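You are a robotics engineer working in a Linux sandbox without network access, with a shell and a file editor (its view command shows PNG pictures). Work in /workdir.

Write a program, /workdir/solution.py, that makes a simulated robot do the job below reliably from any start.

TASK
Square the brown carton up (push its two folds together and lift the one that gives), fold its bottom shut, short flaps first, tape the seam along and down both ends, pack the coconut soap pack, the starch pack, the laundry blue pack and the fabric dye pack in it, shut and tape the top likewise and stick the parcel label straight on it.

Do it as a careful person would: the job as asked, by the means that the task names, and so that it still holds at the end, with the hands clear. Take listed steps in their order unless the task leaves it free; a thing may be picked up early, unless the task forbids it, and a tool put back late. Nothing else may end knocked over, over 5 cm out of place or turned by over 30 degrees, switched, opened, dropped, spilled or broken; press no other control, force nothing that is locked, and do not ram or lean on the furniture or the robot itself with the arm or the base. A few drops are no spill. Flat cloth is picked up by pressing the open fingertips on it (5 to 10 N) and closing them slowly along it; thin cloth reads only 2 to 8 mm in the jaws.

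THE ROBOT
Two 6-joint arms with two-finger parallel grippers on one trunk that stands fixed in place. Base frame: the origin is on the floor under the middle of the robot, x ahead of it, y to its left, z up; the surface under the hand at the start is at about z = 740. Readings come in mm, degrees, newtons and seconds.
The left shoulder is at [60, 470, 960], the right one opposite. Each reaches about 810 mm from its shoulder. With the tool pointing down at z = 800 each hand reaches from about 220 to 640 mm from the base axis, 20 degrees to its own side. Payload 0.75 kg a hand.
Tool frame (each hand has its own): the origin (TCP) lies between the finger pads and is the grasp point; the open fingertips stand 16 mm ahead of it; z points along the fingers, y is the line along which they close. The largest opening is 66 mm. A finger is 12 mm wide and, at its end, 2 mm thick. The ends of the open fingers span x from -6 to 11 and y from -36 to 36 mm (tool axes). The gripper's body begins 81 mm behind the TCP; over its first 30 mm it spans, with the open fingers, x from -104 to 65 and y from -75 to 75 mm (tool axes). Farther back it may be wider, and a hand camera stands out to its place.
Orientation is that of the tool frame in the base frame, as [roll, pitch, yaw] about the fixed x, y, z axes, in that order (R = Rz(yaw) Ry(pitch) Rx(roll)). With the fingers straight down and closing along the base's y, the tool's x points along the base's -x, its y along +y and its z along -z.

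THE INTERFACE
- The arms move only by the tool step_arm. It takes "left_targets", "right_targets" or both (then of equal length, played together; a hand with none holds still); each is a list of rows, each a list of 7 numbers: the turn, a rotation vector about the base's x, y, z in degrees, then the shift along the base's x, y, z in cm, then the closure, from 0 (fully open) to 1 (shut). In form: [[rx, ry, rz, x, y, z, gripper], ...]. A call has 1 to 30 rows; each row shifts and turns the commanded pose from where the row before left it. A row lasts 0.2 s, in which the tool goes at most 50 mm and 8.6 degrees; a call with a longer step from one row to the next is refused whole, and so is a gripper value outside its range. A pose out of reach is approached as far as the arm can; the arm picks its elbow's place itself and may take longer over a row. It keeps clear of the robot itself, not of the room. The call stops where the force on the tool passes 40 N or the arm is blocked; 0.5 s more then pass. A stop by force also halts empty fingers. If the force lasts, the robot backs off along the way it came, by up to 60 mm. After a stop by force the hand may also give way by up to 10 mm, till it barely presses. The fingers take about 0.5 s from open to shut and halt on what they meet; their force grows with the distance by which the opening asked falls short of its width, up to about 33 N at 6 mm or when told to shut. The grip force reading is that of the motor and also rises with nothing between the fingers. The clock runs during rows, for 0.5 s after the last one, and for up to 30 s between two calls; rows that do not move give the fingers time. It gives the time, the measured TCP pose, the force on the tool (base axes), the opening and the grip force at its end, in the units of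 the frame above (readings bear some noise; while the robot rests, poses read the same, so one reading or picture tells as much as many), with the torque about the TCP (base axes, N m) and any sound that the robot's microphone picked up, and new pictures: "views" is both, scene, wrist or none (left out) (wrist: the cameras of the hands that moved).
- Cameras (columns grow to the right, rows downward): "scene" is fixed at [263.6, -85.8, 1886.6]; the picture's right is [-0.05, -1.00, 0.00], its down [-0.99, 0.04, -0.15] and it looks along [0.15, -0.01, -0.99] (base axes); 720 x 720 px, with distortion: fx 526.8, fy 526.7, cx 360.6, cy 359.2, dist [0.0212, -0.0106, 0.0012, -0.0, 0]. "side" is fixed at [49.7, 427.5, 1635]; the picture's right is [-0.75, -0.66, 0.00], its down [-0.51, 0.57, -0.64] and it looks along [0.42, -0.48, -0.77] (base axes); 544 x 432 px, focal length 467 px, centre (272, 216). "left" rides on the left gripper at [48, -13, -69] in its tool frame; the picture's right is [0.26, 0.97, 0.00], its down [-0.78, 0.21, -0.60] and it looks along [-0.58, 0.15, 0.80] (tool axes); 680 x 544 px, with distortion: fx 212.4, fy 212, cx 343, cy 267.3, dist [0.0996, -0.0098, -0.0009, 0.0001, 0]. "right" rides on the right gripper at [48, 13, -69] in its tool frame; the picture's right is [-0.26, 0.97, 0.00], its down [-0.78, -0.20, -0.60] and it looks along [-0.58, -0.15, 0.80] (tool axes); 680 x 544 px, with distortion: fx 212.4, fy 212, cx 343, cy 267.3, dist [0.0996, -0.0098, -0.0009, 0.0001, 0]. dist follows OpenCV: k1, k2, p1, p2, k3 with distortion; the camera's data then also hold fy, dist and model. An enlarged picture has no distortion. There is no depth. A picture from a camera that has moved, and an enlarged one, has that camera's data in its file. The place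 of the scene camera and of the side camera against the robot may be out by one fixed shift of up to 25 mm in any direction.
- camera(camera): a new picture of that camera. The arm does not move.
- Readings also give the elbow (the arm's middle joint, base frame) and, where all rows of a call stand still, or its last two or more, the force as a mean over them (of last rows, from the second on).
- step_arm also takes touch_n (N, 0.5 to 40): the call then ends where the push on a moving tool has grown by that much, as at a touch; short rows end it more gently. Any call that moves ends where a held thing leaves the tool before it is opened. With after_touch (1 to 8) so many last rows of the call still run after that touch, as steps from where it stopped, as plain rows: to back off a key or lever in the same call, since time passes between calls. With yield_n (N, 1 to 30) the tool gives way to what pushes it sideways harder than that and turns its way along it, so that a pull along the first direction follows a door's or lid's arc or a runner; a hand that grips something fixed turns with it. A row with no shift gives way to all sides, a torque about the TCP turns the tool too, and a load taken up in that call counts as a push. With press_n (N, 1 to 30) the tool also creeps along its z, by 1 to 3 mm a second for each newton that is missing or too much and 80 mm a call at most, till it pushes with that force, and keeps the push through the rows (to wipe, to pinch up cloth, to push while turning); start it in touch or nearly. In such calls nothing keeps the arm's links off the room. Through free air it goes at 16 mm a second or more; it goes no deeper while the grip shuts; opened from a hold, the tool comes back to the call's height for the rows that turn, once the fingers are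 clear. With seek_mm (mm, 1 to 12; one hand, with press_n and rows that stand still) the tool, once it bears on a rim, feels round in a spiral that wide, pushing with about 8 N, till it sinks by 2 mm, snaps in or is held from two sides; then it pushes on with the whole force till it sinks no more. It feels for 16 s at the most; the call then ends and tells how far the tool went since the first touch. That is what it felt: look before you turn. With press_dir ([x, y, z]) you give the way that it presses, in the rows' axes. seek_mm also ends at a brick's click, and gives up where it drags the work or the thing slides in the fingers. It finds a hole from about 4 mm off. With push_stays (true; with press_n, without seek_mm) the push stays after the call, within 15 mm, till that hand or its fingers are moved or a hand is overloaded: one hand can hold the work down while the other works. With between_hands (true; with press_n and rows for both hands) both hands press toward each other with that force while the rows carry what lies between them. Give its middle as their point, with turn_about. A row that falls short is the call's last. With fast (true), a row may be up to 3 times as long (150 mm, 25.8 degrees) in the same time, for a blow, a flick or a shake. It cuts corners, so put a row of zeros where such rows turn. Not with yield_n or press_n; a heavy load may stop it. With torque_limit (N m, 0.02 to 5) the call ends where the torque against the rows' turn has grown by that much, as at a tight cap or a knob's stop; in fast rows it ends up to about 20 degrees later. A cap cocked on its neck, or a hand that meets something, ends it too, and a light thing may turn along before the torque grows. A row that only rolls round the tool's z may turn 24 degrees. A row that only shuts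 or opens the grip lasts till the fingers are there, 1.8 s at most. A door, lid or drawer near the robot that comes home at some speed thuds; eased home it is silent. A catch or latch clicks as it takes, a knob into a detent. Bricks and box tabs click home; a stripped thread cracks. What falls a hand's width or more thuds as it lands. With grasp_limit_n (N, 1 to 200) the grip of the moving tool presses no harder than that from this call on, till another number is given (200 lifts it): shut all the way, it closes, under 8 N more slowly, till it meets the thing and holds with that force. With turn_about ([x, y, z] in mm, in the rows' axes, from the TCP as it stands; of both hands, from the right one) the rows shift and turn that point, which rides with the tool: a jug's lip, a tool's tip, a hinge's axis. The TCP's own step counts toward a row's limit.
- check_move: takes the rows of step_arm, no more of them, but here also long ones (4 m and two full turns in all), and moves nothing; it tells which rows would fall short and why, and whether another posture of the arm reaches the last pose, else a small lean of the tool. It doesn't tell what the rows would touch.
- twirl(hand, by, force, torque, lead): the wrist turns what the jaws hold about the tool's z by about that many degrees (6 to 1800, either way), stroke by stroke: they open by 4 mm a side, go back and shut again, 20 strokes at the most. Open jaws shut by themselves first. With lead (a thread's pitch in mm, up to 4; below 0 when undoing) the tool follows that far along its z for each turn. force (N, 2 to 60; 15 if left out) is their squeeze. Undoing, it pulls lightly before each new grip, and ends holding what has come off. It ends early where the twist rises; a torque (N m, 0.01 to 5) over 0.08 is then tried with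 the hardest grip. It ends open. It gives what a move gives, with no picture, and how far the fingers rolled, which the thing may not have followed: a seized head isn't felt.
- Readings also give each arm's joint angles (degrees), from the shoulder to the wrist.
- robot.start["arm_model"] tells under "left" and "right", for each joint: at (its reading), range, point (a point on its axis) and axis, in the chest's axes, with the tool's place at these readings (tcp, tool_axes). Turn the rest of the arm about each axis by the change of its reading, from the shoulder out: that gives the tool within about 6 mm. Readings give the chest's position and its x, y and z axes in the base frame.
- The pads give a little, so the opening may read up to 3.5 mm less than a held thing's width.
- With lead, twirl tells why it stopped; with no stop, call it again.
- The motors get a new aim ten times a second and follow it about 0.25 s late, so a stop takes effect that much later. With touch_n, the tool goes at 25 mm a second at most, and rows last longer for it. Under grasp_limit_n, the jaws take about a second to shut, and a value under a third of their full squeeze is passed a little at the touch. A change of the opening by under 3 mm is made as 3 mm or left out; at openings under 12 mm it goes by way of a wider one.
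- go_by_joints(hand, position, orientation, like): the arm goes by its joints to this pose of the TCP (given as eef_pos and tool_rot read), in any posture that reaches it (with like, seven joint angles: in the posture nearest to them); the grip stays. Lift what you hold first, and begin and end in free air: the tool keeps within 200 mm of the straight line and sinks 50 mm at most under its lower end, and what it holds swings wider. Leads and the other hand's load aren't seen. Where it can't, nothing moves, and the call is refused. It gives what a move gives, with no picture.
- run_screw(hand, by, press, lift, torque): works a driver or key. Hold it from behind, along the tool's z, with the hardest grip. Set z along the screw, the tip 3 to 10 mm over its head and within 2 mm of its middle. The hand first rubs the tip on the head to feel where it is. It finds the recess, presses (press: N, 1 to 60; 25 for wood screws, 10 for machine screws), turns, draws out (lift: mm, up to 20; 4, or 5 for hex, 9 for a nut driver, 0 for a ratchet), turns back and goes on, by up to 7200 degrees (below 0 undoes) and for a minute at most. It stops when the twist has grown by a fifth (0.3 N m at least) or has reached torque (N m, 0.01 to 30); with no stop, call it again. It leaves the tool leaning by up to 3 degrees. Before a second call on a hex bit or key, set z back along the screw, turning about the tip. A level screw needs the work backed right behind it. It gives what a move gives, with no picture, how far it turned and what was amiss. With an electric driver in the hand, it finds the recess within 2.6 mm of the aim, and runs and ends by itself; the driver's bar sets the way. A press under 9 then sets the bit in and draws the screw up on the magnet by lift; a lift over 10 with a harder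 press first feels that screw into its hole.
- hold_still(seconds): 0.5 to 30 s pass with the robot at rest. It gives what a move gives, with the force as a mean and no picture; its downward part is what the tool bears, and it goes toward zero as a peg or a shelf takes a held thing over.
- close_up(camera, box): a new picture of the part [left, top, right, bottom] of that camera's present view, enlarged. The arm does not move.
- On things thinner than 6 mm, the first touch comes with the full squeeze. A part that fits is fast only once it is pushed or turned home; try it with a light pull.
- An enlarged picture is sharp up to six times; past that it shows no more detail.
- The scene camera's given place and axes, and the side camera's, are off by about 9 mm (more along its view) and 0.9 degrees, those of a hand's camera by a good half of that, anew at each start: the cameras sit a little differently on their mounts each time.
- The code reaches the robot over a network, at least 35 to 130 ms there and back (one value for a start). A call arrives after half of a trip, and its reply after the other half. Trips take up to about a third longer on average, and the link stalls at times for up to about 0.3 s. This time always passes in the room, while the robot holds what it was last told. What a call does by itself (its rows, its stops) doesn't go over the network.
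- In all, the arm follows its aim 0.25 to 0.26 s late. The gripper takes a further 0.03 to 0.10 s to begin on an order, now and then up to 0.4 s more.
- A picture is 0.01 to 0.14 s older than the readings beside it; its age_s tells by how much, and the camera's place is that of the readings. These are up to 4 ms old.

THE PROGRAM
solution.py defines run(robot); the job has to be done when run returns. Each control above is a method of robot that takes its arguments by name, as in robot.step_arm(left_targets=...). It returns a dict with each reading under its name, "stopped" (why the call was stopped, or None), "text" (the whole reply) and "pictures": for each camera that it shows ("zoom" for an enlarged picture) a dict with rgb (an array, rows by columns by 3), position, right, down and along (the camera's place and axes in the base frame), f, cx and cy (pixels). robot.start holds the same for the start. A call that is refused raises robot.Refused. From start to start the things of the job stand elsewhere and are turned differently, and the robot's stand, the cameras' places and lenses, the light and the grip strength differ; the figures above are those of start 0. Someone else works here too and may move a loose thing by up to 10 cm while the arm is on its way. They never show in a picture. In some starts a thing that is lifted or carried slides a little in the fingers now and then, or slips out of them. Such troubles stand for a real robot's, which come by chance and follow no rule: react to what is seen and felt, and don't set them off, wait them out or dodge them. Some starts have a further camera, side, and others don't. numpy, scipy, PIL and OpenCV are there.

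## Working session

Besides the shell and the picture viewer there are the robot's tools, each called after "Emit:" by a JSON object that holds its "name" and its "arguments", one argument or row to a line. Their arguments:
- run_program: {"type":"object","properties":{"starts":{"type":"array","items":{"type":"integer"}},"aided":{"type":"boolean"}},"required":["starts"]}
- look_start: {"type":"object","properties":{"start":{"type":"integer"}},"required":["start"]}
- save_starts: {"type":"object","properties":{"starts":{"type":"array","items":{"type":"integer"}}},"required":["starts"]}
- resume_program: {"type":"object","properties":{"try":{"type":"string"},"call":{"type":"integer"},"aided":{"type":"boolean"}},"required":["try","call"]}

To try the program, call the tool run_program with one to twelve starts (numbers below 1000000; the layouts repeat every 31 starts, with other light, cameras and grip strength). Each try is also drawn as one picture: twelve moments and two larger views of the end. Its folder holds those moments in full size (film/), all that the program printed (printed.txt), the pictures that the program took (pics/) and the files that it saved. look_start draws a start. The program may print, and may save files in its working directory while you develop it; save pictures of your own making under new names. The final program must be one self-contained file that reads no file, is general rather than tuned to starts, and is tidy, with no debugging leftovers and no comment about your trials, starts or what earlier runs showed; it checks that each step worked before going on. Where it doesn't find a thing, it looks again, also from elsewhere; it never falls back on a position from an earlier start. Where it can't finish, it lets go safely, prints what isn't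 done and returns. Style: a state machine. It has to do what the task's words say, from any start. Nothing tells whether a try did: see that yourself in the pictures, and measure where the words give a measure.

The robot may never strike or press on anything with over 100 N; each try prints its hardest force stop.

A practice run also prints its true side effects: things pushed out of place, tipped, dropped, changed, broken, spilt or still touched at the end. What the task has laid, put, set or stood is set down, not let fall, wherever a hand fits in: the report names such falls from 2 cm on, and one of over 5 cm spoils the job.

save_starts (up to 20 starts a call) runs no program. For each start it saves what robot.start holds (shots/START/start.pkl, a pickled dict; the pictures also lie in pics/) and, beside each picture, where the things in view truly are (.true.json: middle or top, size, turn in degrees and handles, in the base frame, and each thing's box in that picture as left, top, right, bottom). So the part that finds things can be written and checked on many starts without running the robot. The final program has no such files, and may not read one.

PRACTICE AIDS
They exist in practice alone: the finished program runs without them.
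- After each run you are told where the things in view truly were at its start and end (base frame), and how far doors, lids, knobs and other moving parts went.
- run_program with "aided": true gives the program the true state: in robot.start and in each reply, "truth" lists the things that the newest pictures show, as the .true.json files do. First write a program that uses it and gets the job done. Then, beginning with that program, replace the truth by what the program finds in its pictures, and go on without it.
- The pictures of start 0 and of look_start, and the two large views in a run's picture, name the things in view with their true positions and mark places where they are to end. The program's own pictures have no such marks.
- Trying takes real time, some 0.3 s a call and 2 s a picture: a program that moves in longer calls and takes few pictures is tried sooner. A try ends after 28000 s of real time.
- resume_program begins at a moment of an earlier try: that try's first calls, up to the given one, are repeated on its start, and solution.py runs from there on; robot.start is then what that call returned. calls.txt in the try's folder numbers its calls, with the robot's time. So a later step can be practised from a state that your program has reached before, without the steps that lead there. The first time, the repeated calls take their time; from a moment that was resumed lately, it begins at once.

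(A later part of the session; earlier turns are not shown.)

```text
truly, parts that move: brown carton back bottom flap turns from 90 (shut) to 0 (open) degrees: 0 at the start, -6.7 to 90.8 on the way, 90 at the end; brown carton front bottom flap turns from 90 (shut) to 0 (open) degrees: 0 at the start, -1.5 to 90.7 on the way, 90 at the end; brown carton left bottom flap turns from 90 (shut) to 0 (open) degrees: 0 at the start, 0 to 161.5 on the way, 89.7 at the end; brown carton back wall turns from 90 (shut) to 0 (open) degrees: 178 at the start, 45 to 178 on the way, 89.5 at the end; brown carton left wall turns from 90 (shut) to 0 (open) degrees: 2 at the start, 2 to 135 on the way, 90.5 at the end; brown carton back top flap turns from 90 (shut) to 0 (open) degrees: 0 at the start, -78.9 to 90.7 on the way, 90.3 at the end; brown carton front top flap turns from 90 (shut) to 0 (open) degrees: 0 at the start, -67.7 to 90.7 on the way, 90.3 at the end; brown carton left top flap turns from 90 (shut) to 0 (open) degrees: 0 at the start, 0 to 136.7 on the way, 90.1 at the end
The parcel is packed, taped and labelled.

start 96: the program ran to its end; ended at 525 s after 282 calls; force stops 0; side effects: none; picture: runs/074_start96/film.png
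truly, at the start (base frame, mm): brown carton middle [416.0, -8.0, 742.0], turned -86.0 degrees; coconut soap pack middle [645.0, 218.0, 762.0], turned -168.0 degrees; brown carton inside top [372.0, -11.0, 818.0], turned -86.0 degrees; starch pack middle [627.0, 304.0, 761.0], turned -168.0 degrees; laundry blue pack middle [520.0, 191.0, 759.0], turned -168.0 degrees; fabric dye pack middle [501.0, 277.0, 758.0], turned -168.0 degrees; parcel label middle [451.0, -530.0, 815.0], turned -76.0 degrees; brown carton back bottom flap middle [338.0, -164.0, 751.0], turned to 0.0 degrees (shut 90.0, open 0.0); brown carton back wall middle [427.0, -157.0, 751.0], turned to 178.0 degrees (shut 90.0, open 0.0); brown carton front bottom flap middle [327.0, -14.0, 742.0], turned to 0.0 degrees (shut 90.0, open 0.0); brown carton left bottom flap middle [329.0, 21.0, 748.0], turned to 0.0 degrees (shut 90.0, open 0.0); brown carton left wall middle [414.0, 27.0, 748.0], turned to 2.0 degrees (shut 90.0, open 0.0); brown carton back top flap middle [515.0, -151.0, 751.0], turned to 0.0 degrees (shut 90.0, open 0.0); goods tray middle [573.0, 247.0, 745.0], turned 102.0 degrees; brown carton front top flap middle [505.0, -2.0, 742.0], turned to 0.0 degrees (shut 90.0, open 0.0); brown carton left top flap middle [498.0, 33.0, 748.0], turned to 0.0 degrees (shut 90.0, open 0.0)
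truly, at the end (base frame, mm): brown carton middle [434.0, -149.0, 792.0], turned 147.0 degrees; coconut soap pack middle [324.0, 68.0, 758.0], turned -34.0 degrees; brown carton inside top [476.0, -85.0, 748.0], turned 147.0 degrees; starch pack middle [627.0, 304.0, 761.0], turned -168.0 degrees; laundry blue pack middle [520.0, 191.0, 759.0], turned -168.0 degrees; fabric dye pack middle [501.0, 277.0, 758.0], turned -168.0 degrees; parcel label middle [451.0, -530.0, 815.0], turned -76.0 degrees; blue tape gun middle [356.0, -366.0, 769.0], turned -8.0 degrees; brown carton front top flap middle [422.0, -168.0, 874.0], turned to -35.2 degrees (shut 90.0, open 0.0); label feeder middle [476.0, -524.0, 777.0], turned -76.0 degrees; brown carton left top flap middle [571.0, -147.0, 877.0], turned to -0.2 degrees (shut 90.0, open 0.0); brown carton right top flap middle [385.0, -25.0, 877.0], turned to 1.1 degrees (shut 90.0, open 0.0); brown carton left wall middle [571.0, -147.0, 792.0], turned to 91.4 degrees (shut 90.0, open 0.0); brown carton front bottom flap middle [455.0, -117.0, 742.0], turned to 90.4 degrees (shut 90.0, open 0.0); brown carton back top flap middle [534.0, -3.0, 873.0], turned to -39.0 degrees (shut 90.0, open 0.0); goods tray middle [573.0, 247.0, 745.0], turned 102.0 degrees
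truly, parts that move: brown carton back bottom flap turns from 90 (shut) to 0 (open) degrees: 0 at the start, -7.5 to 90.7 on the way, 90.4 at the end; brown carton back wall turns from 90 (shut) to 0 (open) degrees: 178 at the start, 45 to 178 on the way, 88.6 at the end; brown carton front bottom flap turns from 90 (shut) to 0 (open) degrees: 0 at the start, -1.5 to 90.6 on the way, 90.4 at the end; brown carton left bottom flap turns from 90 (shut) to 0 (open) degrees: 0 at the start, 0 to 162.4 on the way, 95.2 at the end; brown carton left wall turns from 90 (shut) to 0 (open) degrees: 2 at the start, 2 to 135 on the way, 91.4 at the end; brown carton back top flap turns from 90 (shut) to 0 (open) degrees: 0 at the start, -72.4 to 2.3 on the way, -39 at the end; brown carton front top flap turns from 90 (shut) to 0 (open) degrees: 0 at the start, -65.1 to 2.8 on the way, -35.2 at the end; brown carton left top flap turns from 90 (shut) to 0 (open) degrees: 0 at the start, -0.2 to 0 on the way, -0.2 at the end
stow_pack: the left arm can't go straight to [449. -61. 980.].
stow_pack: the left arm can't go straight to [450. -62. 980.].
stow_pack: the left arm can't go straight to [450. -62. 980.].
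stow_pack: the left arm can't go straight to [450. -62. 980.].
Not done: pack the coconut soap pack; pack the starch pack; pack the laundry blue pack; pack the fabric dye pack; fold the top shut; tape the top; put the tape gun back; stick the label on.

start 97: the program ran to its end; ended at 991 s after 499 calls; force stops 0; side effects: none; picture: runs/074_start97/film.png
truly, at the start (base frame, mm): brown carton middle [446.0, 40.0, 742.0], turned -90.0 degrees; coconut soap pack middle [499.0, 308.0, 762.0], turned 55.0 degrees; brown carton inside top [401.0, 40.0, 818.0], turned -90.0 degrees; starch pack middle [572.0, 258.0, 761.0], turned 55.0 degrees; laundry blue pack middle [572.0, 414.0, 759.0], turned 55.0 degrees; fabric dye pack middle [645.0, 364.0, 758.0], turned 55.0 degrees; parcel label middle [420.0, -472.0, 815.0], turned -90.0 degrees; brown carton back bottom flap middle [357.0, -110.0, 751.0], turned to 0.0 degrees (shut 90.0, open 0.0); goods tray middle [572.0, 336.0, 745.0], turned -35.0 degrees; brown carton front bottom flap middle [357.0, 40.0, 742.0], turned to 0.0 degrees (shut 90.0, open 0.0); brown carton back wall middle [446.0, -110.0, 751.0], turned to 178.0 degrees (shut 90.0, open 0.0); brown carton left bottom flap middle [361.0, 75.0, 748.0], turned to 0.0 degrees (shut 90.0, open 0.0); brown carton left wall middle [446.0, 75.0, 748.0], turned to 2.0 degrees (shut 90.0, open 0.0); brown carton back top flap middle [535.0, -110.0, 751.0], turned to 0.0 degrees (shut 90.0, open 0.0); brown carton left top flap middle [531.0, 75.0, 748.0], turned to 0.0 degrees (shut 90.0, open 0.0); brown carton front top flap middle [535.0, 40.0, 742.0], turned to 0.0 degrees (shut 90.0, open 0.0)
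truly, at the end (base frame, mm): brown carton middle [332.0, -93.0, 792.0], turned 155.0 degrees; coconut soap pack middle [399.0, -81.0, 765.0], turned -23.0 degrees; brown carton inside top [364.0, -24.0, 748.0], turned 155.0 degrees; starch pack middle [427.0, -17.0, 764.0], turned -24.0 degrees; laundry blue pack middle [312.0, -32.0, 762.0], turned -25.0 degrees; fabric dye pack middle [336.0, 22.0, 761.0], turned 155.0 degrees; parcel label middle [372.0, 6.0, 845.0], turned -116.0 degrees; label feeder middle [446.0, -472.0, 777.0], turned -90.0 degrees; blue tape gun middle [450.0, -311.0, 769.0], turned -3.0 degrees; brown carton front top flap middle [348.0, -59.0, 843.0], turned to 90.3 degrees (shut 90.0, open 0.0); brown carton back top flap middle [382.0, 11.0, 843.0], turned to 90.3 degrees (shut 90.0, open 0.0); brown carton left top flap middle [432.0, -54.0, 839.0], turned to 90.0 degrees (shut 90.0, open 0.0); brown carton right top flap middle [298.0, 7.0, 839.0], turned to 90.0 degrees (shut 90.0, open 0.0); brown carton back wall middle [398.0, 46.0, 792.0], turned to 89.4 degrees (shut 90.0, open 0.0); brown carton left wall middle [466.0, -71.0, 792.0], turned to 90.6 degrees (shut 90.0, open 0.0); brown carton right wall middle [263.0, 23.0, 792.0], turned to 90.6 degrees (shut 90.0, open 0.0)
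truly, parts that move: brown carton back bottom flap turns from 90 (shut) to 0 (open) degrees: 0 at the start, -7.8 to 90.7 on the way, 90 at the end; brown carton front bottom flap turns from 90 (shut) to 0 (open) degrees: 0 at the start, -1.5 to 90.7 on the way, 90 at the end; brown carton back wall turns from 90 (shut) to 0 (open) degrees: 178 at the start, 45 to 178 on the way, 89.4 at the end; brown carton left bottom flap turns from 90 (shut) to 0 (open) degrees: 0 at the start, 0 to 165.5 on the way, 89.7 at the end; brown carton left wall turns from 90 (shut) to 0 (open) degrees: 2 at the start, 2 to 135 on the way, 90.6 at the end; brown carton back top flap turns from 90 (shut) to 0 (open) degrees: 0 at the start, -77.5 to 90.5 on the way, 90.3 at the end; brown carton left top flap turns from 90 (shut) to 0 (open) degrees: 0 at the start, 0 to 136.7 on the way, 90 at the end; brown carton front top flap turns from 90 (shut) to 0 (open) degrees: 0 at the start, -66.9 to 90.6 on the way, 90.3 at the end
The parcel is packed, taped and labelled.

start 98: the program ran to its end; ended at 934 s after 476 calls; force stops 0; side effects: none; picture: runs/074_start98/film.png
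truly, at the start (base frame, mm): brown carton middle [453.0, 85.0, 742.0], turned -94.0 degrees; coconut soap pack middle [590.0, 357.0, 762.0], turned -153.0 degrees; brown carton inside top [408.0, 89.0, 818.0], turned -94.0 degrees; starch pack middle [550.0, 435.0, 761.0], turned -153.0 degrees; laundry blue pack middle [476.0, 299.0, 759.0], turned -153.0 degrees; fabric dye pack middle [436.0, 377.0, 758.0], turned -153.0 degrees; parcel label middle [483.0, -486.0, 815.0], turned -70.0 degrees; brown carton back bottom flap middle [353.0, -58.0, 751.0], turned to 0.0 degrees (shut 90.0, open 0.0); brown carton back wall middle [442.0, -64.0, 751.0], turned to 178.0 degrees (shut 90.0, open 0.0); brown carton front bottom flap middle [364.0, 92.0, 742.0], turned to 0.1 degrees (shut 90.0, open 0.0); brown carton left bottom flap middle [371.0, 127.0, 748.0], turned to 0.0 degrees (shut 90.0, open 0.0); brown carton back top flap middle [530.0, -71.0, 751.0], turned to 0.0 degrees (shut 90.0, open 0.0); brown carton left wall middle [455.0, 120.0, 748.0], turned to 2.0 degrees (shut 90.0, open 0.0); brown carton front top flap middle [541.0, 79.0, 742.0], turned to 0.1 degrees (shut 90.0, open 0.0); blue tape gun middle [438.0, -283.0, 769.0], turned 2.0 degrees; brown carton left top flap middle [540.0, 114.0, 748.0], turned to 0.0 degrees (shut 90.0, open 0.0)
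truly, at the end (base frame, mm): brown carton middle [329.0, -69.0, 792.0], turned 152.0 degrees; coconut soap pack middle [396.0, -61.0, 765.0], turned 158.0 degrees; brown carton inside top [365.0, -1.0, 748.0], turned 152.0 degrees; starch pack middle [425.0, 5.0, 764.0], turned 153.0 degrees; laundry blue pack middle [309.0, -1.0, 762.0], turned 151.0 degrees; parcel label middle [379.0, 25.0, 845.0], turned -118.0 degrees; blue tape gun middle [448.0, -282.0, 769.0], turned 2.0 degrees; label feeder middle [507.0, -476.0, 777.0], turned -69.0 degrees; brown carton back top flap middle [384.0, 33.0, 843.0], turned to 90.3 degrees (shut 90.0, open 0.0); brown carton right top flap middle [300.0, 32.0, 839.0], turned to 90.0 degrees (shut 90.0, open 0.0); brown carton front top flap middle [347.0, -35.0, 843.0], turned to 90.3 degrees (shut 90.0, open 0.0); brown carton back wall middle [401.0, 67.0, 792.0], turned to 89.6 degrees (shut 90.0, open 0.0); brown carton left top flap middle [431.0, -35.0, 839.0], turned to 90.0 degrees (shut 90.0, open 0.0); goods tray middle [513.0, 367.0, 745.0], turned 117.0 degrees; brown carton right wall middle [266.0, 51.0, 792.0], turned to 90.4 degrees (shut 90.0, open 0.0); brown carton left wall middle [464.0, -53.0, 792.0], turned to 90.4 degrees (shut 90.0, open 0.0)
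truly, parts that move: brown carton back bottom flap turns from 90 (shut) to 0 (open) degrees: 0 at the start, -7.5 to 90.8 on the way, 90 at the end; brown carton back wall turns from 90 (shut) to 0 (open) degrees: 178 at the start, 45 to 178 on the way, 89.6 at the end; brown carton front bottom flap turns from 90 (shut) to 0 (open) degrees: 0.1 at the start, -1.5 to 90.6 on the way, 90 at the end; brown carton left bottom flap turns from 90 (shut) to 0 (open) degrees: 0 at the start, 0 to 163.7 on the way, 89.7 at the end; brown carton back top flap turns from 90 (shut) to 0 (open) degrees: 0 at the start, -73.5 to 90.8 on the way, 90.3 at the end; brown carton left wall turns from 90 (shut) to 0 (open) degrees: 2 at the start, 2 to 135 on the way, 90.4 at the end; brown carton front top flap turns from 90 (shut) to 0 (open) degrees: 0.1 at the start, -62.7 to 90.7 on the way, 90.3 at the end; brown carton left top flap turns from 90 (shut) to 0 (open) degrees: 0 at the start, 0 to 136.8 on the way, 90 at the end
The parcel is packed, taped and labelled.

start 99: the program ran to its end; ended at 927 s after 472 calls; force stops 0; side effects: none; picture: runs/074_start99/film.png
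truly, at the start (base frame, mm): brown carton middle [423.0, 54.0, 742.0], turned -92.0 degrees; coconut soap pack middle [449.0, 403.0, 762.0], turned -6.0 degrees; brown carton inside top [378.0, 55.0, 818.0], turned -92.0 degrees; starch pack middle [441.0, 315.0, 761.0], turned -6.0 degrees; laundry blue pack middle [577.0, 390.0, 759.0], turned -6.0 degrees; fabric dye pack middle [568.0, 303.0, 758.0], turned -6.0 degrees; parcel label middle [380.0, -461.0, 815.0], turned -112.0 degrees; goods tray middle [509.0, 353.0, 745.0], turned -96.0 degrees; brown carton back bottom flap middle [330.0, -93.0, 751.0], turned to 0.0 degrees (shut 90.0, open 0.0); brown carton left wall middle [424.0, 89.0, 748.0], turned to 2.0 degrees (shut 90.0, open 0.0); brown carton left top flap middle [509.0, 87.0, 748.0], turned to 0.0 degrees (shut 90.0, open 0.0); brown carton left bottom flap middle [339.0, 91.0, 748.0], turned to 0.0 degrees (shut 90.0, open 0.0); brown carton front bottom flap middle [334.0, 56.0, 742.0], turned to 0.0 degrees (shut 90.0, open 0.0); brown carton back wall middle [419.0, -96.0, 751.0], turned to 178.0 degrees (shut 90.0, open 0.0); brown carton front top flap middle [512.0, 51.0, 742.0], turned to 0.0 degrees (shut 90.0, open 0.0); brown carton back top flap middle [507.0, -99.0, 751.0], turned to 0.0 degrees (shut 90.0, open 0.0)
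truly, at the end (base frame, mm): brown carton middle [344.0, -85.0, 792.0], turned 154.0 degrees; coconut soap pack middle [412.0, -75.0, 765.0], turned -17.0 degrees; brown carton inside top [378.0, -16.0, 748.0], turned 154.0 degrees; starch pack middle [439.0, -9.0, 764.0], turned -24.0 degrees; laundry blue pack middle [318.0, -22.0, 762.0], turned -27.0 degrees; fabric dye pack middle [350.0, 38.0, 761.0], turned -24.0 degrees; parcel label middle [395.0, 10.0, 845.0], turned 66.0 degrees; label feeder middle [404.0, -471.0, 777.0], turned -112.0 degrees; blue tape gun middle [474.0, -296.0, 769.0], turned -6.0 degrees; brown carton front top flap middle [361.0, -50.0, 843.0], turned to 90.4 degrees (shut 90.0, open 0.0); brown carton back top flap middle [396.0, 18.0, 843.0], turned to 90.4 degrees (shut 90.0, open 0.0); brown carton left top flap middle [445.0, -48.0, 839.0], turned to 90.6 degrees (shut 90.0, open 0.0); brown carton right top flap middle [312.0, 16.0, 839.0], turned to 90.8 degrees (shut 90.0, open 0.0); goods tray middle [509.0, 353.0, 745.0], turned -96.0 degrees; brown carton back wall middle [413.0, 53.0, 792.0], turned to 89.4 degrees (shut 90.0, open 0.0); brown carton left wall middle [479.0, -65.0, 792.0], turned to 90.6 degrees (shut 90.0, open 0.0)
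truly, parts that move: brown carton back bottom flap turns from 90 (shut) to 0 (open) degrees: 0 at the start, -6.4 to 90.6 on the way, 90 at the end; brown carton left wall turns from 90 (shut) to 0 (open) degrees: 2 at the start, 2 to 135 on the way, 90.6 at the end; brown carton left top flap turns from 90 (shut) to 0 (open) degrees: 0 at the start, 0 to 136.7 on the way, 90.6 at the end; brown carton left bottom flap turns from 90 (shut) to 0 (open) degrees: 0 at the start, 0 to 158.6 on the way, 89.7 at the end; brown carton front bottom flap turns from 90 (shut) to 0 (open) degrees: 0 at the start, -1.5 to 90.8 on the way, 90 at the end; brown carton back wall turns from 90 (shut) to 0 (open) degrees: 178 at the start, 45 to 178 on the way, 89.4 at the end; brown carton front top flap turns from 90 (shut) to 0 (open) degrees: 0 at the start, -66.1 to 90.6 on the way, 90.4 at the end; brown carton back top flap turns from 90 (shut) to 0 (open) degrees: 0 at the start, -77.8 to 90.6 on the way, 90.4 at the end
The parcel is packed, taped and labelled.

start 100: the program ran to its end; ended at 1157 s after 610 calls; force stops 0; side effects: none; picture: runs/074_start100/film.png
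truly, at the start (base frame, mm): brown carton middle [472.0, 19.0, 742.0], turned -84.0 degrees; coconut soap pack middle [474.0, 427.0, 762.0], turned -64.0 degrees; brown carton inside top [428.0, 15.0, 818.0], turned -84.0 degrees; starch pack middle [395.0, 388.0, 761.0], turned -64.0 degrees; laundry blue pack middle [531.0, 312.0, 759.0], turned -64.0 degrees; fabric dye pack middle [452.0, 273.0, 758.0], turned -64.0 degrees; parcel label middle [477.0, -470.0, 815.0], turned -85.0 degrees; goods tray middle [463.0, 350.0, 745.0], turned -154.0 degrees; brown carton back bottom flap middle [399.0, -139.0, 751.0], turned to 0.0 degrees (shut 90.0, open 0.0); brown carton front bottom flap middle [384.0, 10.0, 742.0], turned to 0.0 degrees (shut 90.0, open 0.0); brown carton left bottom flap middle [384.0, 45.0, 748.0], turned to 0.0 degrees (shut 90.0, open 0.0); brown carton back wall middle [488.0, -130.0, 751.0], turned to 178.0 degrees (shut 90.0, open 0.0); brown carton left wall middle [469.0, 54.0, 748.0], turned to 2.0 degrees (shut 90.0, open 0.0); brown carton back top flap middle [576.0, -121.0, 751.0], turned to 0.0 degrees (shut 90.0, open 0.0); brown carton front top flap middle [561.0, 29.0, 742.0], turned to 0.0 degrees (shut 90.0, open 0.0); brown carton left top flap middle [553.0, 63.0, 748.0], turned to 0.0 degrees (shut 90.0, open 0.0)
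truly, at the end (base frame, mm): brown carton middle [332.0, -76.0, 792.0], turned 154.0 degrees; coconut soap pack middle [396.0, -66.0, 765.0], turned -22.0 degrees; brown carton inside top [366.0, -7.0, 748.0], turned 154.0 degrees; starch pack middle [426.0, 0.0, 764.0], turned -23.0 degrees; laundry blue pack middle [310.0, -13.0, 762.0], turned -27.0 degrees; fabric dye pack middle [336.0, 44.0, 761.0], turned -24.0 degrees; parcel label middle [377.0, 21.0, 845.0], turned -116.0 degrees; label feeder middle [502.0, -471.0, 777.0], turned -84.0 degrees; blue tape gun middle [508.0, -306.0, 769.0], turned 1.0 degrees; brown carton back top flap middle [384.0, 27.0, 843.0], turned to 90.3 degrees (shut 90.0, open 0.0); brown carton front top flap middle [349.0, -42.0, 843.0], turned to 90.2 degrees (shut 90.0, open 0.0); goods tray middle [463.0, 350.0, 745.0], turned -154.0 degrees; brown carton right top flap middle [300.0, 25.0, 839.0], turned to 90.0 degrees (shut 90.0, open 0.0); brown carton left top flap middle [433.0, -40.0, 839.0], turned to 90.0 degrees (shut 90.0, open 0.0); brown carton back wall middle [401.0, 61.0, 792.0], turned to 89.5 degrees (shut 90.0, open 0.0); brown carton right wall middle [266.0, 42.0, 792.0], turned to 90.5 degrees (shut 90.0, open 0.0)
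truly, parts that move: brown carton back bottom flap turns from 90 (shut) to 0 (open) degrees: 0 at the start, -7.1 to 90.6 on the way, 90 at the end; brown carton front bottom flap turns from 90 (shut) to 0 (open) degrees: 0 at the start, -1.5 to 90.7 on the way, 90 at the end; brown carton left bottom flap turns from 90 (shut) to 0 (open) degrees: 0 at the start, 0 to 160.1 on the way, 89.7 at the end; brown carton back wall turns from 90 (shut) to 0 (open) degrees: 178 at the start, 45 to 178 on the way, 89.5 at the end; brown carton left wall turns from 90 (shut) to 0 (open) degrees: 2 at the start, 2 to 135 on the way, 90.5 at the end; brown carton back top flap turns from 90 (shut) to 0 (open) degrees: 0 at the start, -77.8 to 90.7 on the way, 90.3 at the end; brown carton front top flap turns from 90 (shut) to 0 (open) degrees: 0 at the start, -67 to 90.7 on the way, 90.2 at the end; brown carton left top flap turns from 90 (shut) to 0 (open) degrees: 0 at the start, 0 to 136.7 on the way, 90 at the end
check_seam: the tape does not cover the seam and both ends.
fetch_gun: stopped in row 12 (right hand): the held thing left the tool; the commanded pose is now the measured one.
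The parcel is packed, taped and labelled.

start 101: the program ran to its end; ended at 955 s after 499 calls; force stops 0; side effects: none; picture: runs/074_start101/film.png
truly, at the start (base frame, mm): brown carton middle [421.0, 91.0, 742.0], turned -83.0 degrees; coconut soap pack middle [595.0, 307.0, 762.0], turned -170.0 degrees; brown carton inside top [377.0, 86.0, 818.0], turned -83.0 degrees; starch pack middle [580.0, 393.0, 761.0], turned -170.0 degrees; laundry blue pack middle [469.0, 285.0, 759.0], turned -170.0 degrees; fabric dye pack middle [454.0, 371.0, 758.0], turned -170.0 degrees; parcel label middle [378.0, -420.0, 815.0], turned -84.0 degrees; brown carton back bottom flap middle [350.0, -68.0, 751.0], turned to 0.0 degrees (shut 90.0, open 0.0); brown carton front bottom flap middle [333.0, 81.0, 742.0], turned to 0.0 degrees (shut 90.0, open 0.0); brown carton back wall middle [439.0, -58.0, 751.0], turned to 178.0 degrees (shut 90.0, open 0.0); brown carton left bottom flap middle [333.0, 116.0, 748.0], turned to 0.0 degrees (shut 90.0, open 0.0); brown carton left wall middle [417.0, 126.0, 748.0], turned to 2.0 degrees (shut 90.0, open 0.0); goods tray middle [524.0, 339.0, 745.0], turned 100.0 degrees; brown carton back top flap middle [527.0, -48.0, 751.0], turned to 0.0 degrees (shut 90.0, open 0.0); blue tape gun middle [424.0, -241.0, 769.0], turned 3.0 degrees; brown carton front top flap middle [510.0, 101.0, 742.0], turned to 0.0 degrees (shut 90.0, open 0.0)
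truly, at the end (base frame, mm): brown carton middle [331.0, -77.0, 792.0], turned 153.0 degrees; coconut soap pack middle [396.0, -70.0, 765.0], turned 158.0 degrees; brown carton inside top [366.0, -8.0, 748.0], turned 153.0 degrees; starch pack middle [429.0, -4.0, 764.0], turned 154.0 degrees; laundry blue pack middle [311.0, -11.0, 762.0], turned 152.0 degrees; fabric dye pack middle [341.0, 46.0, 761.0], turned 152.0 degrees; parcel label middle [380.0, 23.0, 845.0], turned -117.0 degrees; label feeder middle [403.0, -417.0, 777.0], turned -83.0 degrees; blue tape gun middle [427.0, -240.0, 769.0], turned 2.0 degrees; brown carton back top flap middle [385.0, 26.0, 843.0], turned to 90.3 degrees (shut 90.0, open 0.0); brown carton front top flap middle [348.0, -43.0, 843.0], turned to 90.3 degrees (shut 90.0, open 0.0); brown carton right top flap middle [301.0, 25.0, 839.0], turned to 90.3 degrees (shut 90.0, open 0.0); brown carton back wall middle [402.0, 60.0, 792.0], turned to 89.6 degrees (shut 90.0, open 0.0); brown carton left top flap middle [432.0, -42.0, 839.0], turned to 90.1 degrees (shut 90.0, open 0.0); goods tray middle [524.0, 339.0, 745.0], turned 100.0 degrees; brown carton right wall middle [267.0, 43.0, 792.0], turned to 90.4 degrees (shut 90.0, open 0.0)
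truly, parts that move: brown carton back bottom flap turns from 90 (shut) to 0 (open) degrees: 0 at the start, -6.9 to 90.8 on the way, 90 at the end; brown carton front bottom flap turns from 90 (shut) to 0 (open) degrees: 0 at the start, -1.5 to 90.7 on the way, 90 at the end; brown carton back wall turns from 90 (shut) to 0 (open) degrees: 178 at the start, 45 to 178 on the way, 89.6 at the end; brown carton left bottom flap turns from 90 (shut) to 0 (open) degrees: 0 at the start, 0 to 164.4 on the way, 89.7 at the end; brown carton left wall turns from 90 (shut) to 0 (open) degrees: 2 at the start, 2 to 135 on the way, 90.4 at the end; brown carton back top flap turns from 90 (shut) to 0 (open) degrees: 0 at the start, -77.3 to 90.6 on the way, 90.3 at the end; brown carton front top flap turns from 90 (shut) to 0 (open) degrees: 0 at the start, -65.3 to 90.6 on the way, 90.3 at the end; brown carton left top flap turns from 90 (shut) to 0 (open) degrees: 0 at the start, 0 to 136.7 on the way, 90.1 at the end
The parcel is packed, taped and labelled.

start 102: the program ran to its end; ended at 1117 s after 573 calls; force stops 0; side effects: none; picture: runs/074_start102/film.png
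truly, at the start (base frame, mm): brown carton middle [430.0, 148.0, 742.0], turned -87.0 degrees; coconut soap pack middle [533.0, 516.0, 762.0], turned -90.0 degrees; brown carton inside top [385.0, 146.0, 818.0], turned -87.0 degrees; starch pack middle [445.0, 515.0, 761.0], turned -90.0 degrees; laundry blue pack middle [534.0, 388.0, 759.0], turned -90.0 degrees; fabric dye pack middle [446.0, 387.0, 758.0], turned -90.0 degrees; parcel label middle [411.0, -402.0, 815.0], turned -83.0 degrees; brown carton back bottom flap middle [350.0, -6.0, 751.0], turned to 0.0 degrees (shut 90.0, open 0.0); brown carton back wall middle [438.0, -1.0, 751.0], turned to 178.0 degrees (shut 90.0, open 0.0); brown carton front bottom flap middle [341.0, 143.0, 742.0], turned to 0.0 degrees (shut 90.0, open 0.0); brown carton left bottom flap middle [343.0, 179.0, 748.0], turned to 0.0 degrees (shut 90.0, open 0.0); goods tray middle [489.0, 452.0, 745.0], turned -180.0 degrees; brown carton left wall middle [428.0, 184.0, 748.0], turned to 2.0 degrees (shut 90.0, open 0.0); brown carton back top flap middle [527.0, 4.0, 751.0], turned to 0.0 degrees (shut 90.0, open 0.0); blue tape gun middle [426.0, -199.0, 769.0], turned -4.0 degrees; brown carton front top flap middle [519.0, 154.0, 742.0], turned to 0.0 degrees (shut 90.0, open 0.0)
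truly, at the end (base frame, mm): brown carton middle [335.0, -71.0, 792.0], turned 156.0 degrees; coconut soap pack middle [402.0, -55.0, 765.0], turned -22.0 degrees; brown carton inside top [366.0, -1.0, 748.0], turned 156.0 degrees; starch pack middle [432.0, 9.0, 764.0], turned -22.0 degrees; laundry blue pack middle [313.0, -11.0, 762.0], turned -26.0 degrees; fabric dye pack middle [341.0, 49.0, 761.0], turned -24.0 degrees; parcel label middle [376.0, 27.0, 845.0], turned -114.0 degrees; label feeder middle [437.0, -399.0, 777.0], turned -83.0 degrees; blue tape gun middle [430.0, -213.0, 769.0], turned -3.0 degrees; brown carton back top flap middle [383.0, 34.0, 843.0], turned to 90.3 degrees (shut 90.0, open 0.0); brown carton right top flap middle [300.0, 29.0, 839.0], turned to 90.0 degrees (shut 90.0, open 0.0); brown carton front top flap middle [350.0, -36.0, 843.0], turned to 90.3 degrees (shut 90.0, open 0.0); brown carton back wall middle [399.0, 69.0, 792.0], turned to 89.7 degrees (shut 90.0, open 0.0); brown carton left top flap middle [434.0, -31.0, 839.0], turned to 90.0 degrees (shut 90.0, open 0.0); goods tray middle [489.0, 452.0, 745.0], turned -180.0 degrees; brown carton right wall middle [265.0, 46.0, 792.0], turned to 90.3 degrees (shut 90.0, open 0.0)
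truly, parts that move: brown carton back bottom flap turns from 90 (shut) to 0 (open) degrees: 0 at the start, -6.9 to 90.9 on the way, 90 at the end; brown carton back wall turns from 90 (shut) to 0 (open) degrees: 178 at the start, 45 to 178 on the way, 89.7 at the end; brown carton front bottom flap turns from 90 (shut) to 0 (open) degrees: 0 at the start, -1.5 to 91.1 on the way, 90 at the end; brown carton left bottom flap turns from 90 (shut) to 0 (open) degrees: 0 at the start, 0 to 165.4 on the way, 89.7 at the end; brown carton left wall turns from 90 (shut) to 0 (open) degrees: 2 at the start, 2 to 135 on the way, 90.3 at the end; brown carton back top flap turns from 90 (shut) to 0 (open) degrees: 0 at the start, -77.1 to 90.5 on the way, 90.3 at the end; brown carton front top flap turns from 90 (shut) to 0 (open) degrees: 0 at the start, -65.3 to 90.6 on the way, 90.3 at the end; brown carton left top flap turns from 90 (shut) to 0 (open) degrees: 0 at the start, 0 to 136.7 on the way, 90 at the end
check_seam: the tape does not cover the seam and both ends.
The parcel is packed, taped and labelled.

start 103: the program ran to its end; ended at 457 s after 240 calls; force stops 0; side effects: none; picture: runs/074_start103/film.png
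truly, at the start (base frame, mm): brown carton middle [446.0, 90.0, 742.0], turned -90.0 degrees; coconut soap pack middle [485.0, 331.0, 762.0], turned 162.0 degrees; brown carton inside top [401.0, 90.0, 818.0], turned -90.0 degrees; starch pack middle [513.0, 414.0, 761.0], turned 162.0 degrees; laundry blue pack middle [363.0, 372.0, 759.0], turned 162.0 degrees; fabric dye pack middle [391.0, 455.0, 758.0], turned 162.0 degrees; parcel label middle [420.0, -422.0, 815.0], turned -90.0 degrees; brown carton back bottom flap middle [357.0, -60.0, 751.0], turned to 0.0 degrees (shut 90.0, open 0.0); brown carton back wall middle [446.0, -60.0, 751.0], turned to 178.0 degrees (shut 90.0, open 0.0); brown carton front bottom flap middle [357.0, 90.0, 742.0], turned to 0.0 degrees (shut 90.0, open 0.0); brown carton left bottom flap middle [361.0, 125.0, 748.0], turned to 0.0 degrees (shut 90.0, open 0.0); brown carton back top flap middle [535.0, -60.0, 751.0], turned to 0.0 degrees (shut 90.0, open 0.0); brown carton left wall middle [446.0, 125.0, 748.0], turned to 2.0 degrees (shut 90.0, open 0.0); brown carton front top flap middle [535.0, 90.0, 742.0], turned to 0.0 degrees (shut 90.0, open 0.0); blue tape gun middle [451.0, -265.0, 769.0], turned 0.0 degrees; brown carton left top flap middle [531.0, 125.0, 748.0], turned to 0.0 degrees (shut 90.0, open 0.0)
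truly, at the end (base frame, mm): brown carton middle [378.0, 8.0, 895.0], turned 22.0 degrees; coconut soap pack middle [485.0, 331.0, 762.0], turned 162.0 degrees; brown carton inside top [362.0, 49.0, 819.0], turned 22.0 degrees; starch pack middle [513.0, 414.0, 761.0], turned 162.0 degrees; laundry blue pack middle [363.0, 372.0, 759.0], turned 162.0 degrees; fabric dye pack middle [391.0, 455.0, 758.0], turned 162.0 degrees; parcel label middle [420.0, -422.0, 815.0], turned -90.0 degrees; label feeder middle [446.0, -422.0, 777.0], turned -90.0 degrees; blue tape gun middle [458.0, -265.0, 769.0], turned 0.0 degrees; brown carton front top flap middle [411.0, -75.0, 895.0], turned to -0.2 degrees (shut 90.0, open 0.0); brown carton left top flap middle [304.0, -113.0, 819.0], turned to 0.0 degrees (shut 90.0, open 0.0); brown carton front bottom flap middle [360.0, 55.0, 857.0], turned to 90.5 degrees (shut 90.0, open 0.0); brown carton right bottom flap middle [429.0, 75.0, 820.0], turned to 93.8 degrees (shut 90.0, open 0.0); goods tray middle [438.0, 393.0, 745.0], turned 72.0 degrees; brown carton right wall middle [480.0, 48.0, 818.0], turned to 91.5 degrees (shut 90.0, open 0.0); brown carton left wall middle [272.0, -34.0, 819.0], turned to 91.5 degrees (shut 90.0, open 0.0)
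truly, parts that move: brown carton back bottom flap turns from 90 (shut) to 0 (open) degrees: 0 at the start, -7.6 to 90.7 on the way, 90.6 at the end; brown carton back wall turns from 90 (shut) to 0 (open) degrees: 178 at the start, 45 to 178 on the way, 88.5 at the end; brown carton front bottom flap turns from 90 (shut) to 0 (open) degrees: 0 at the start, -1.5 to 90.6 on the way, 90.5 at the end; brown carton left bottom flap turns from 90 (shut) to 0 (open) degrees: 0 at the start, 0 to 165.3 on the way, 98.7 at the end; brown carton back top flap turns from 90 (shut) to 0 (open) degrees: 0 at the start, -1.5 to 1.6 on the way, 1.6 at the end; brown carton left wall turns from 90 (shut) to 0 (open) degrees: 2 at the start, 2 to 135 on the way, 91.5 at the end; brown carton front top flap turns from 90 (shut) to 0 (open) degrees: 0 at the start, -1.5 to 2.7 on the way, -0.2 at the end; brown carton left top flap turns from 90 (shut) to 0 (open) degrees: 0 at the start, 0 to 0 on the way, 0 at the end
spread_flaps: a long flap did not stay spread.
spread_flaps: the right arm can't reach [404. -83. 952.].
spread_flaps: the right arm can't reach [404. -83. 952.].
spread_flaps: the right arm can't reach [404. -83. 952.].
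Not done: pack the coconut soap pack; pack the starch pack; pack the laundry blue pack; pack the fabric dye pack; fold the top shut; tape the top; stick the label on.

start 104: the program ran to its end; ended at 963 s after 501 calls; force stops 0; side effects: none; picture: runs/074_start104/film.png
truly, at the start (base frame, mm): brown carton middle [497.0, 38.0, 742.0], turned -121.0 degrees; coconut soap pack middle [541.0, 350.0, 762.0], turned 38.0 degrees; brown carton inside top [459.0, 61.0, 818.0], turned -121.0 degrees; starch pack middle [596.0, 281.0, 761.0], turned 38.0 degrees; laundry blue pack middle [642.0, 429.0, 759.0], turned 38.0 degrees; fabric dye pack middle [696.0, 361.0, 758.0], turned 38.0 degrees; parcel label middle [420.0, -494.0, 815.0], turned -68.0 degrees; brown carton back bottom flap middle [343.0, -44.0, 751.0], turned to 0.0 degrees (shut 90.0, open 0.0); brown carton back wall middle [419.0, -90.0, 751.0], turned to 178.0 degrees (shut 90.0, open 0.0); brown carton front bottom flap middle [421.0, 84.0, 742.0], turned to 0.0 degrees (shut 90.0, open 0.0); brown carton back top flap middle [495.0, -136.0, 751.0], turned to 0.0 degrees (shut 90.0, open 0.0); brown carton left bottom flap middle [442.0, 112.0, 748.0], turned to 0.0 degrees (shut 90.0, open 0.0); brown carton left wall middle [515.0, 68.0, 748.0], turned to 2.0 degrees (shut 90.0, open 0.0); brown carton front top flap middle [573.0, -8.0, 742.0], turned to 0.0 degrees (shut 90.0, open 0.0); brown carton left top flap middle [588.0, 24.0, 748.0], turned to 0.0 degrees (shut 90.0, open 0.0); blue tape gun middle [505.0, -292.0, 769.0], turned 14.0 degrees
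truly, at the end (base frame, mm): brown carton middle [334.0, -87.0, 792.0], turned 154.0 degrees; coconut soap pack middle [400.0, -78.0, 765.0], turned -23.0 degrees; starch pack middle [430.0, -11.0, 764.0], turned -26.0 degrees; laundry blue pack middle [311.0, -25.0, 762.0], turned 151.0 degrees; fabric dye pack middle [341.0, 34.0, 761.0], turned 153.0 degrees; parcel label middle [377.0, 12.0, 845.0], turned -117.0 degrees; label feeder middle [445.0, -485.0, 777.0], turned -68.0 degrees; blue tape gun middle [514.0, -295.0, 769.0], turned 7.0 degrees; brown carton front top flap middle [351.0, -52.0, 843.0], turned to 90.3 degrees (shut 90.0, open 0.0); brown carton back top flap middle [386.0, 16.0, 843.0], turned to 90.3 degrees (shut 90.0, open 0.0); brown carton right top flap middle [302.0, 14.0, 839.0], turned to 90.0 degrees (shut 90.0, open 0.0); brown carton left top flap middle [434.0, -51.0, 839.0], turned to 90.0 degrees (shut 90.0, open 0.0); brown carton back wall middle [403.0, 50.0, 792.0], turned to 89.6 degrees (shut 90.0, open 0.0); brown carton left wall middle [469.0, -68.0, 792.0], turned to 90.4 degrees (shut 90.0, open 0.0); brown carton right wall middle [268.0, 32.0, 792.0], turned to 90.4 degrees (shut 90.0, open 0.0)
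truly, parts that move: brown carton back bottom flap turns from 90 (shut) to 0 (open) degrees: 0 at the start, -7.3 to 90.8 on the way, 90 at the end; brown carton back wall turns from 90 (shut) to 0 (open) degrees: 178 at the start, 45 to 178 on the way, 89.6 at the end; brown carton front bottom flap turns from 90 (shut) to 0 (open) degrees: 0 at the start, -2 to 91.1 on the way, 90 at the end; brown carton back top flap turns from 90 (shut) to 0 (open) degrees: 0 at the start, -74.8 to 90.7 on the way, 90.3 at the end; brown carton left bottom flap turns from 90 (shut) to 0 (open) degrees: 0 at the start, 0 to 162.8 on the way, 89.7 at the end; brown carton left wall turns from 90 (shut) to 0 (open) degrees: 2 at the start, 2 to 135 on the way, 90.4 at the end; brown carton front top flap turns from 90 (shut) to 0 (open) degrees: 0 at the start, -66.2 to 90.7 on the way, 90.3 at the end; brown carton left top flap turns from 90 (shut) to 0 (open) degrees: 0 at the start, 0 to 136.7 on the way, 90 at the end
fetch_pack: the fabric dye pack is not in the fingers.
The parcel is packed, taped and labelled.
```

```bash
cd /workdir; ls runs/074_start93/pics | tr '\n' ' ' | cut -c1-2500; echo; ls runs/074_start93/film; sed -n 200,262p runs/074_start93/calls.txt | tr '\n' ';'
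```

```text
000_left.json 000_left.png 000_right.json 000_right.png 000_scene.json 000_scene.png 000_side.json 000_side.png 005_zoom.json 005_zoom.png 006_zoom.json 006_zoom.png 009_left.json 009_left.png 012_left.json 012_left.png 014_left.json 014_left.png 017_left.json 017_left.png 019_left.json 019_left.png 021_left.json 021_left.png 024_left.json 024_left.png 026_left.json 026_left.png 030_zoom.json 030_zoom.png 034_right.json 034_right.png 037_right.json 037_right.png 040_right.json 040_right.png 042_right.json 042_right.png 045_right.json 045_right.png 047_right.json 047_right.png 050_right.json 050_right.png 052_right.json 052_right.png 055_zoom.json 055_zoom.png 058_zoom.json 058_zoom.png 059_left.json 059_left.png 060_zoom.json 060_zoom.png 061_left.json 061_left.png 063_zoom.json 063_zoom.png 064_left.json 064_left.png 065_zoom.json 065_zoom.png 066_left.json 066_left.png 070_zoom.json 070_zoom.png 071_right.json 071_right.png 074_zoom.json 074_zoom.png 075_right.json 075_right.png 077_zoom.json 077_zoom.png 078_left.json 078_left.png 079_right.json 079_right.png 082_zoom.json 082_zoom.png 083_left.json 083_left.png 084_right.json 084_right.png 085_zoom.json 085_zoom.png 107_zoom.json 107_zoom.png 108_left.json 108_left.png 109_right.json 109_right.png 112_zoom.json 112_zoom.png 113_right.json 113_right.png 123_zoom.json 123_zoom.png 124_left.json 124_left.png 125_right.json 125_right.png 128_zoom.json 128_zoom.png 129_left.json 129_left.png 130_right.json 130_right.png 143_zoom.json 143_zoom.png 144_left.json 144_left.png 145_right.json 145_right.png 148_zoom.json 148_zoom.png 149_left.json 149_left.png 150_right.json 150_right.png 157_zoom.json 157_zoom.png 158_left.json 158_left.png 159_right.json 159_right.png 162_zoom.json 162_zoom.png 163_right.json 163_right.png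 166_right.json 166_right.png 176_right.json 176_right.png 179_zoom.json 179_zoom.png 180_left.json 180_left.png 184_right.json 184_right.png 187_right.json 187_right.png 195_zoom.json 195_zoom.png 199_zoom.json 199_zoom.png 202_right.json 202_right.png 221_zoom.json 221_zoom.png 222_right.json 222_right.png 224_zoom.json 224_zoom.png 225_left.json 225_left.png 226_right.json 226_right.png 227_zoom.json 227_zoom.png 231_left.json 231_left.png 232_right.json 232_right.png 235_zoom.json 235_zoom.png 236_left.json 236_left.png 237_right.json 237_right.png 251_zoom.json 251_zoom.png 252_left.json 252_left.png 253_right.json 253_right.png 256_left.json 256_left.png 258_zoom.json 258_zoom.png 259_le

00_0s.png
01_25s.png
02_57s.png
03_87s.png
04_119s.png
05_150s.png
06_177s.png
07_232s.png
08_295s.png
09_367s.png
10_467s.png
11_557s.png
200 404.8 s camera;201 404.9 s camera;202 407.5 s step_arm;203 408.3 s step_arm;204 409.1 s step_arm;205 409.9 s step_arm;206 412.3 s step_arm;207 414.2 s step_arm;208 421.0 s step_arm;209 423.4 s step_arm;210 426.2 s step_arm;211 429.6 s step_arm;212 432.2 s step_arm;213 435.3 s step_arm;214 435.4 s close_up;215 435.5 s camera;216 435.6 s camera;217 441.1 s step_arm;218 441.3 s camera;219 446.5 s step_arm;220 446.6 s close_up;221 446.8 s camera;222 446.9 s camera;223 452.6 s step_arm;224 452.6 s close_up;225 452.8 s camera;226 452.9 s camera;227 455.5 s step_arm;228 456.3 s step_arm;229 458.8 s step_arm;230 460.2 s step_arm;231 466.8 s step_arm;232 469.2 s step_arm;233 472.1 s step_arm;234 475.5 s step_arm;235 478.1 s step_arm;236 481.1 s step_arm;237 481.2 s close_up;238 481.3 s camera;239 481.4 s camera;240 483.6 s step_arm;241 483.6 s close_up;242 483.8 s camera;243 483.9 s camera;244 490.4 s step_arm;245 490.5 s close_up;246 490.6 s camera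;247 490.7 s camera;248 497.2 s step_arm;249 497.3 s close_up;250 497.4 s camera;251 497.5 s camera;252 499.6 s step_arm;253 499.7 s close_up;254 499.8 s camera;255 499.9 s camera;256 506.4 s step_arm;257 506.5 s close_up;258 506.6 s camera;259 506.7 s camera;260 513.3 s step_arm;261 513.4 s close_up;262 513.5 s camera;
```

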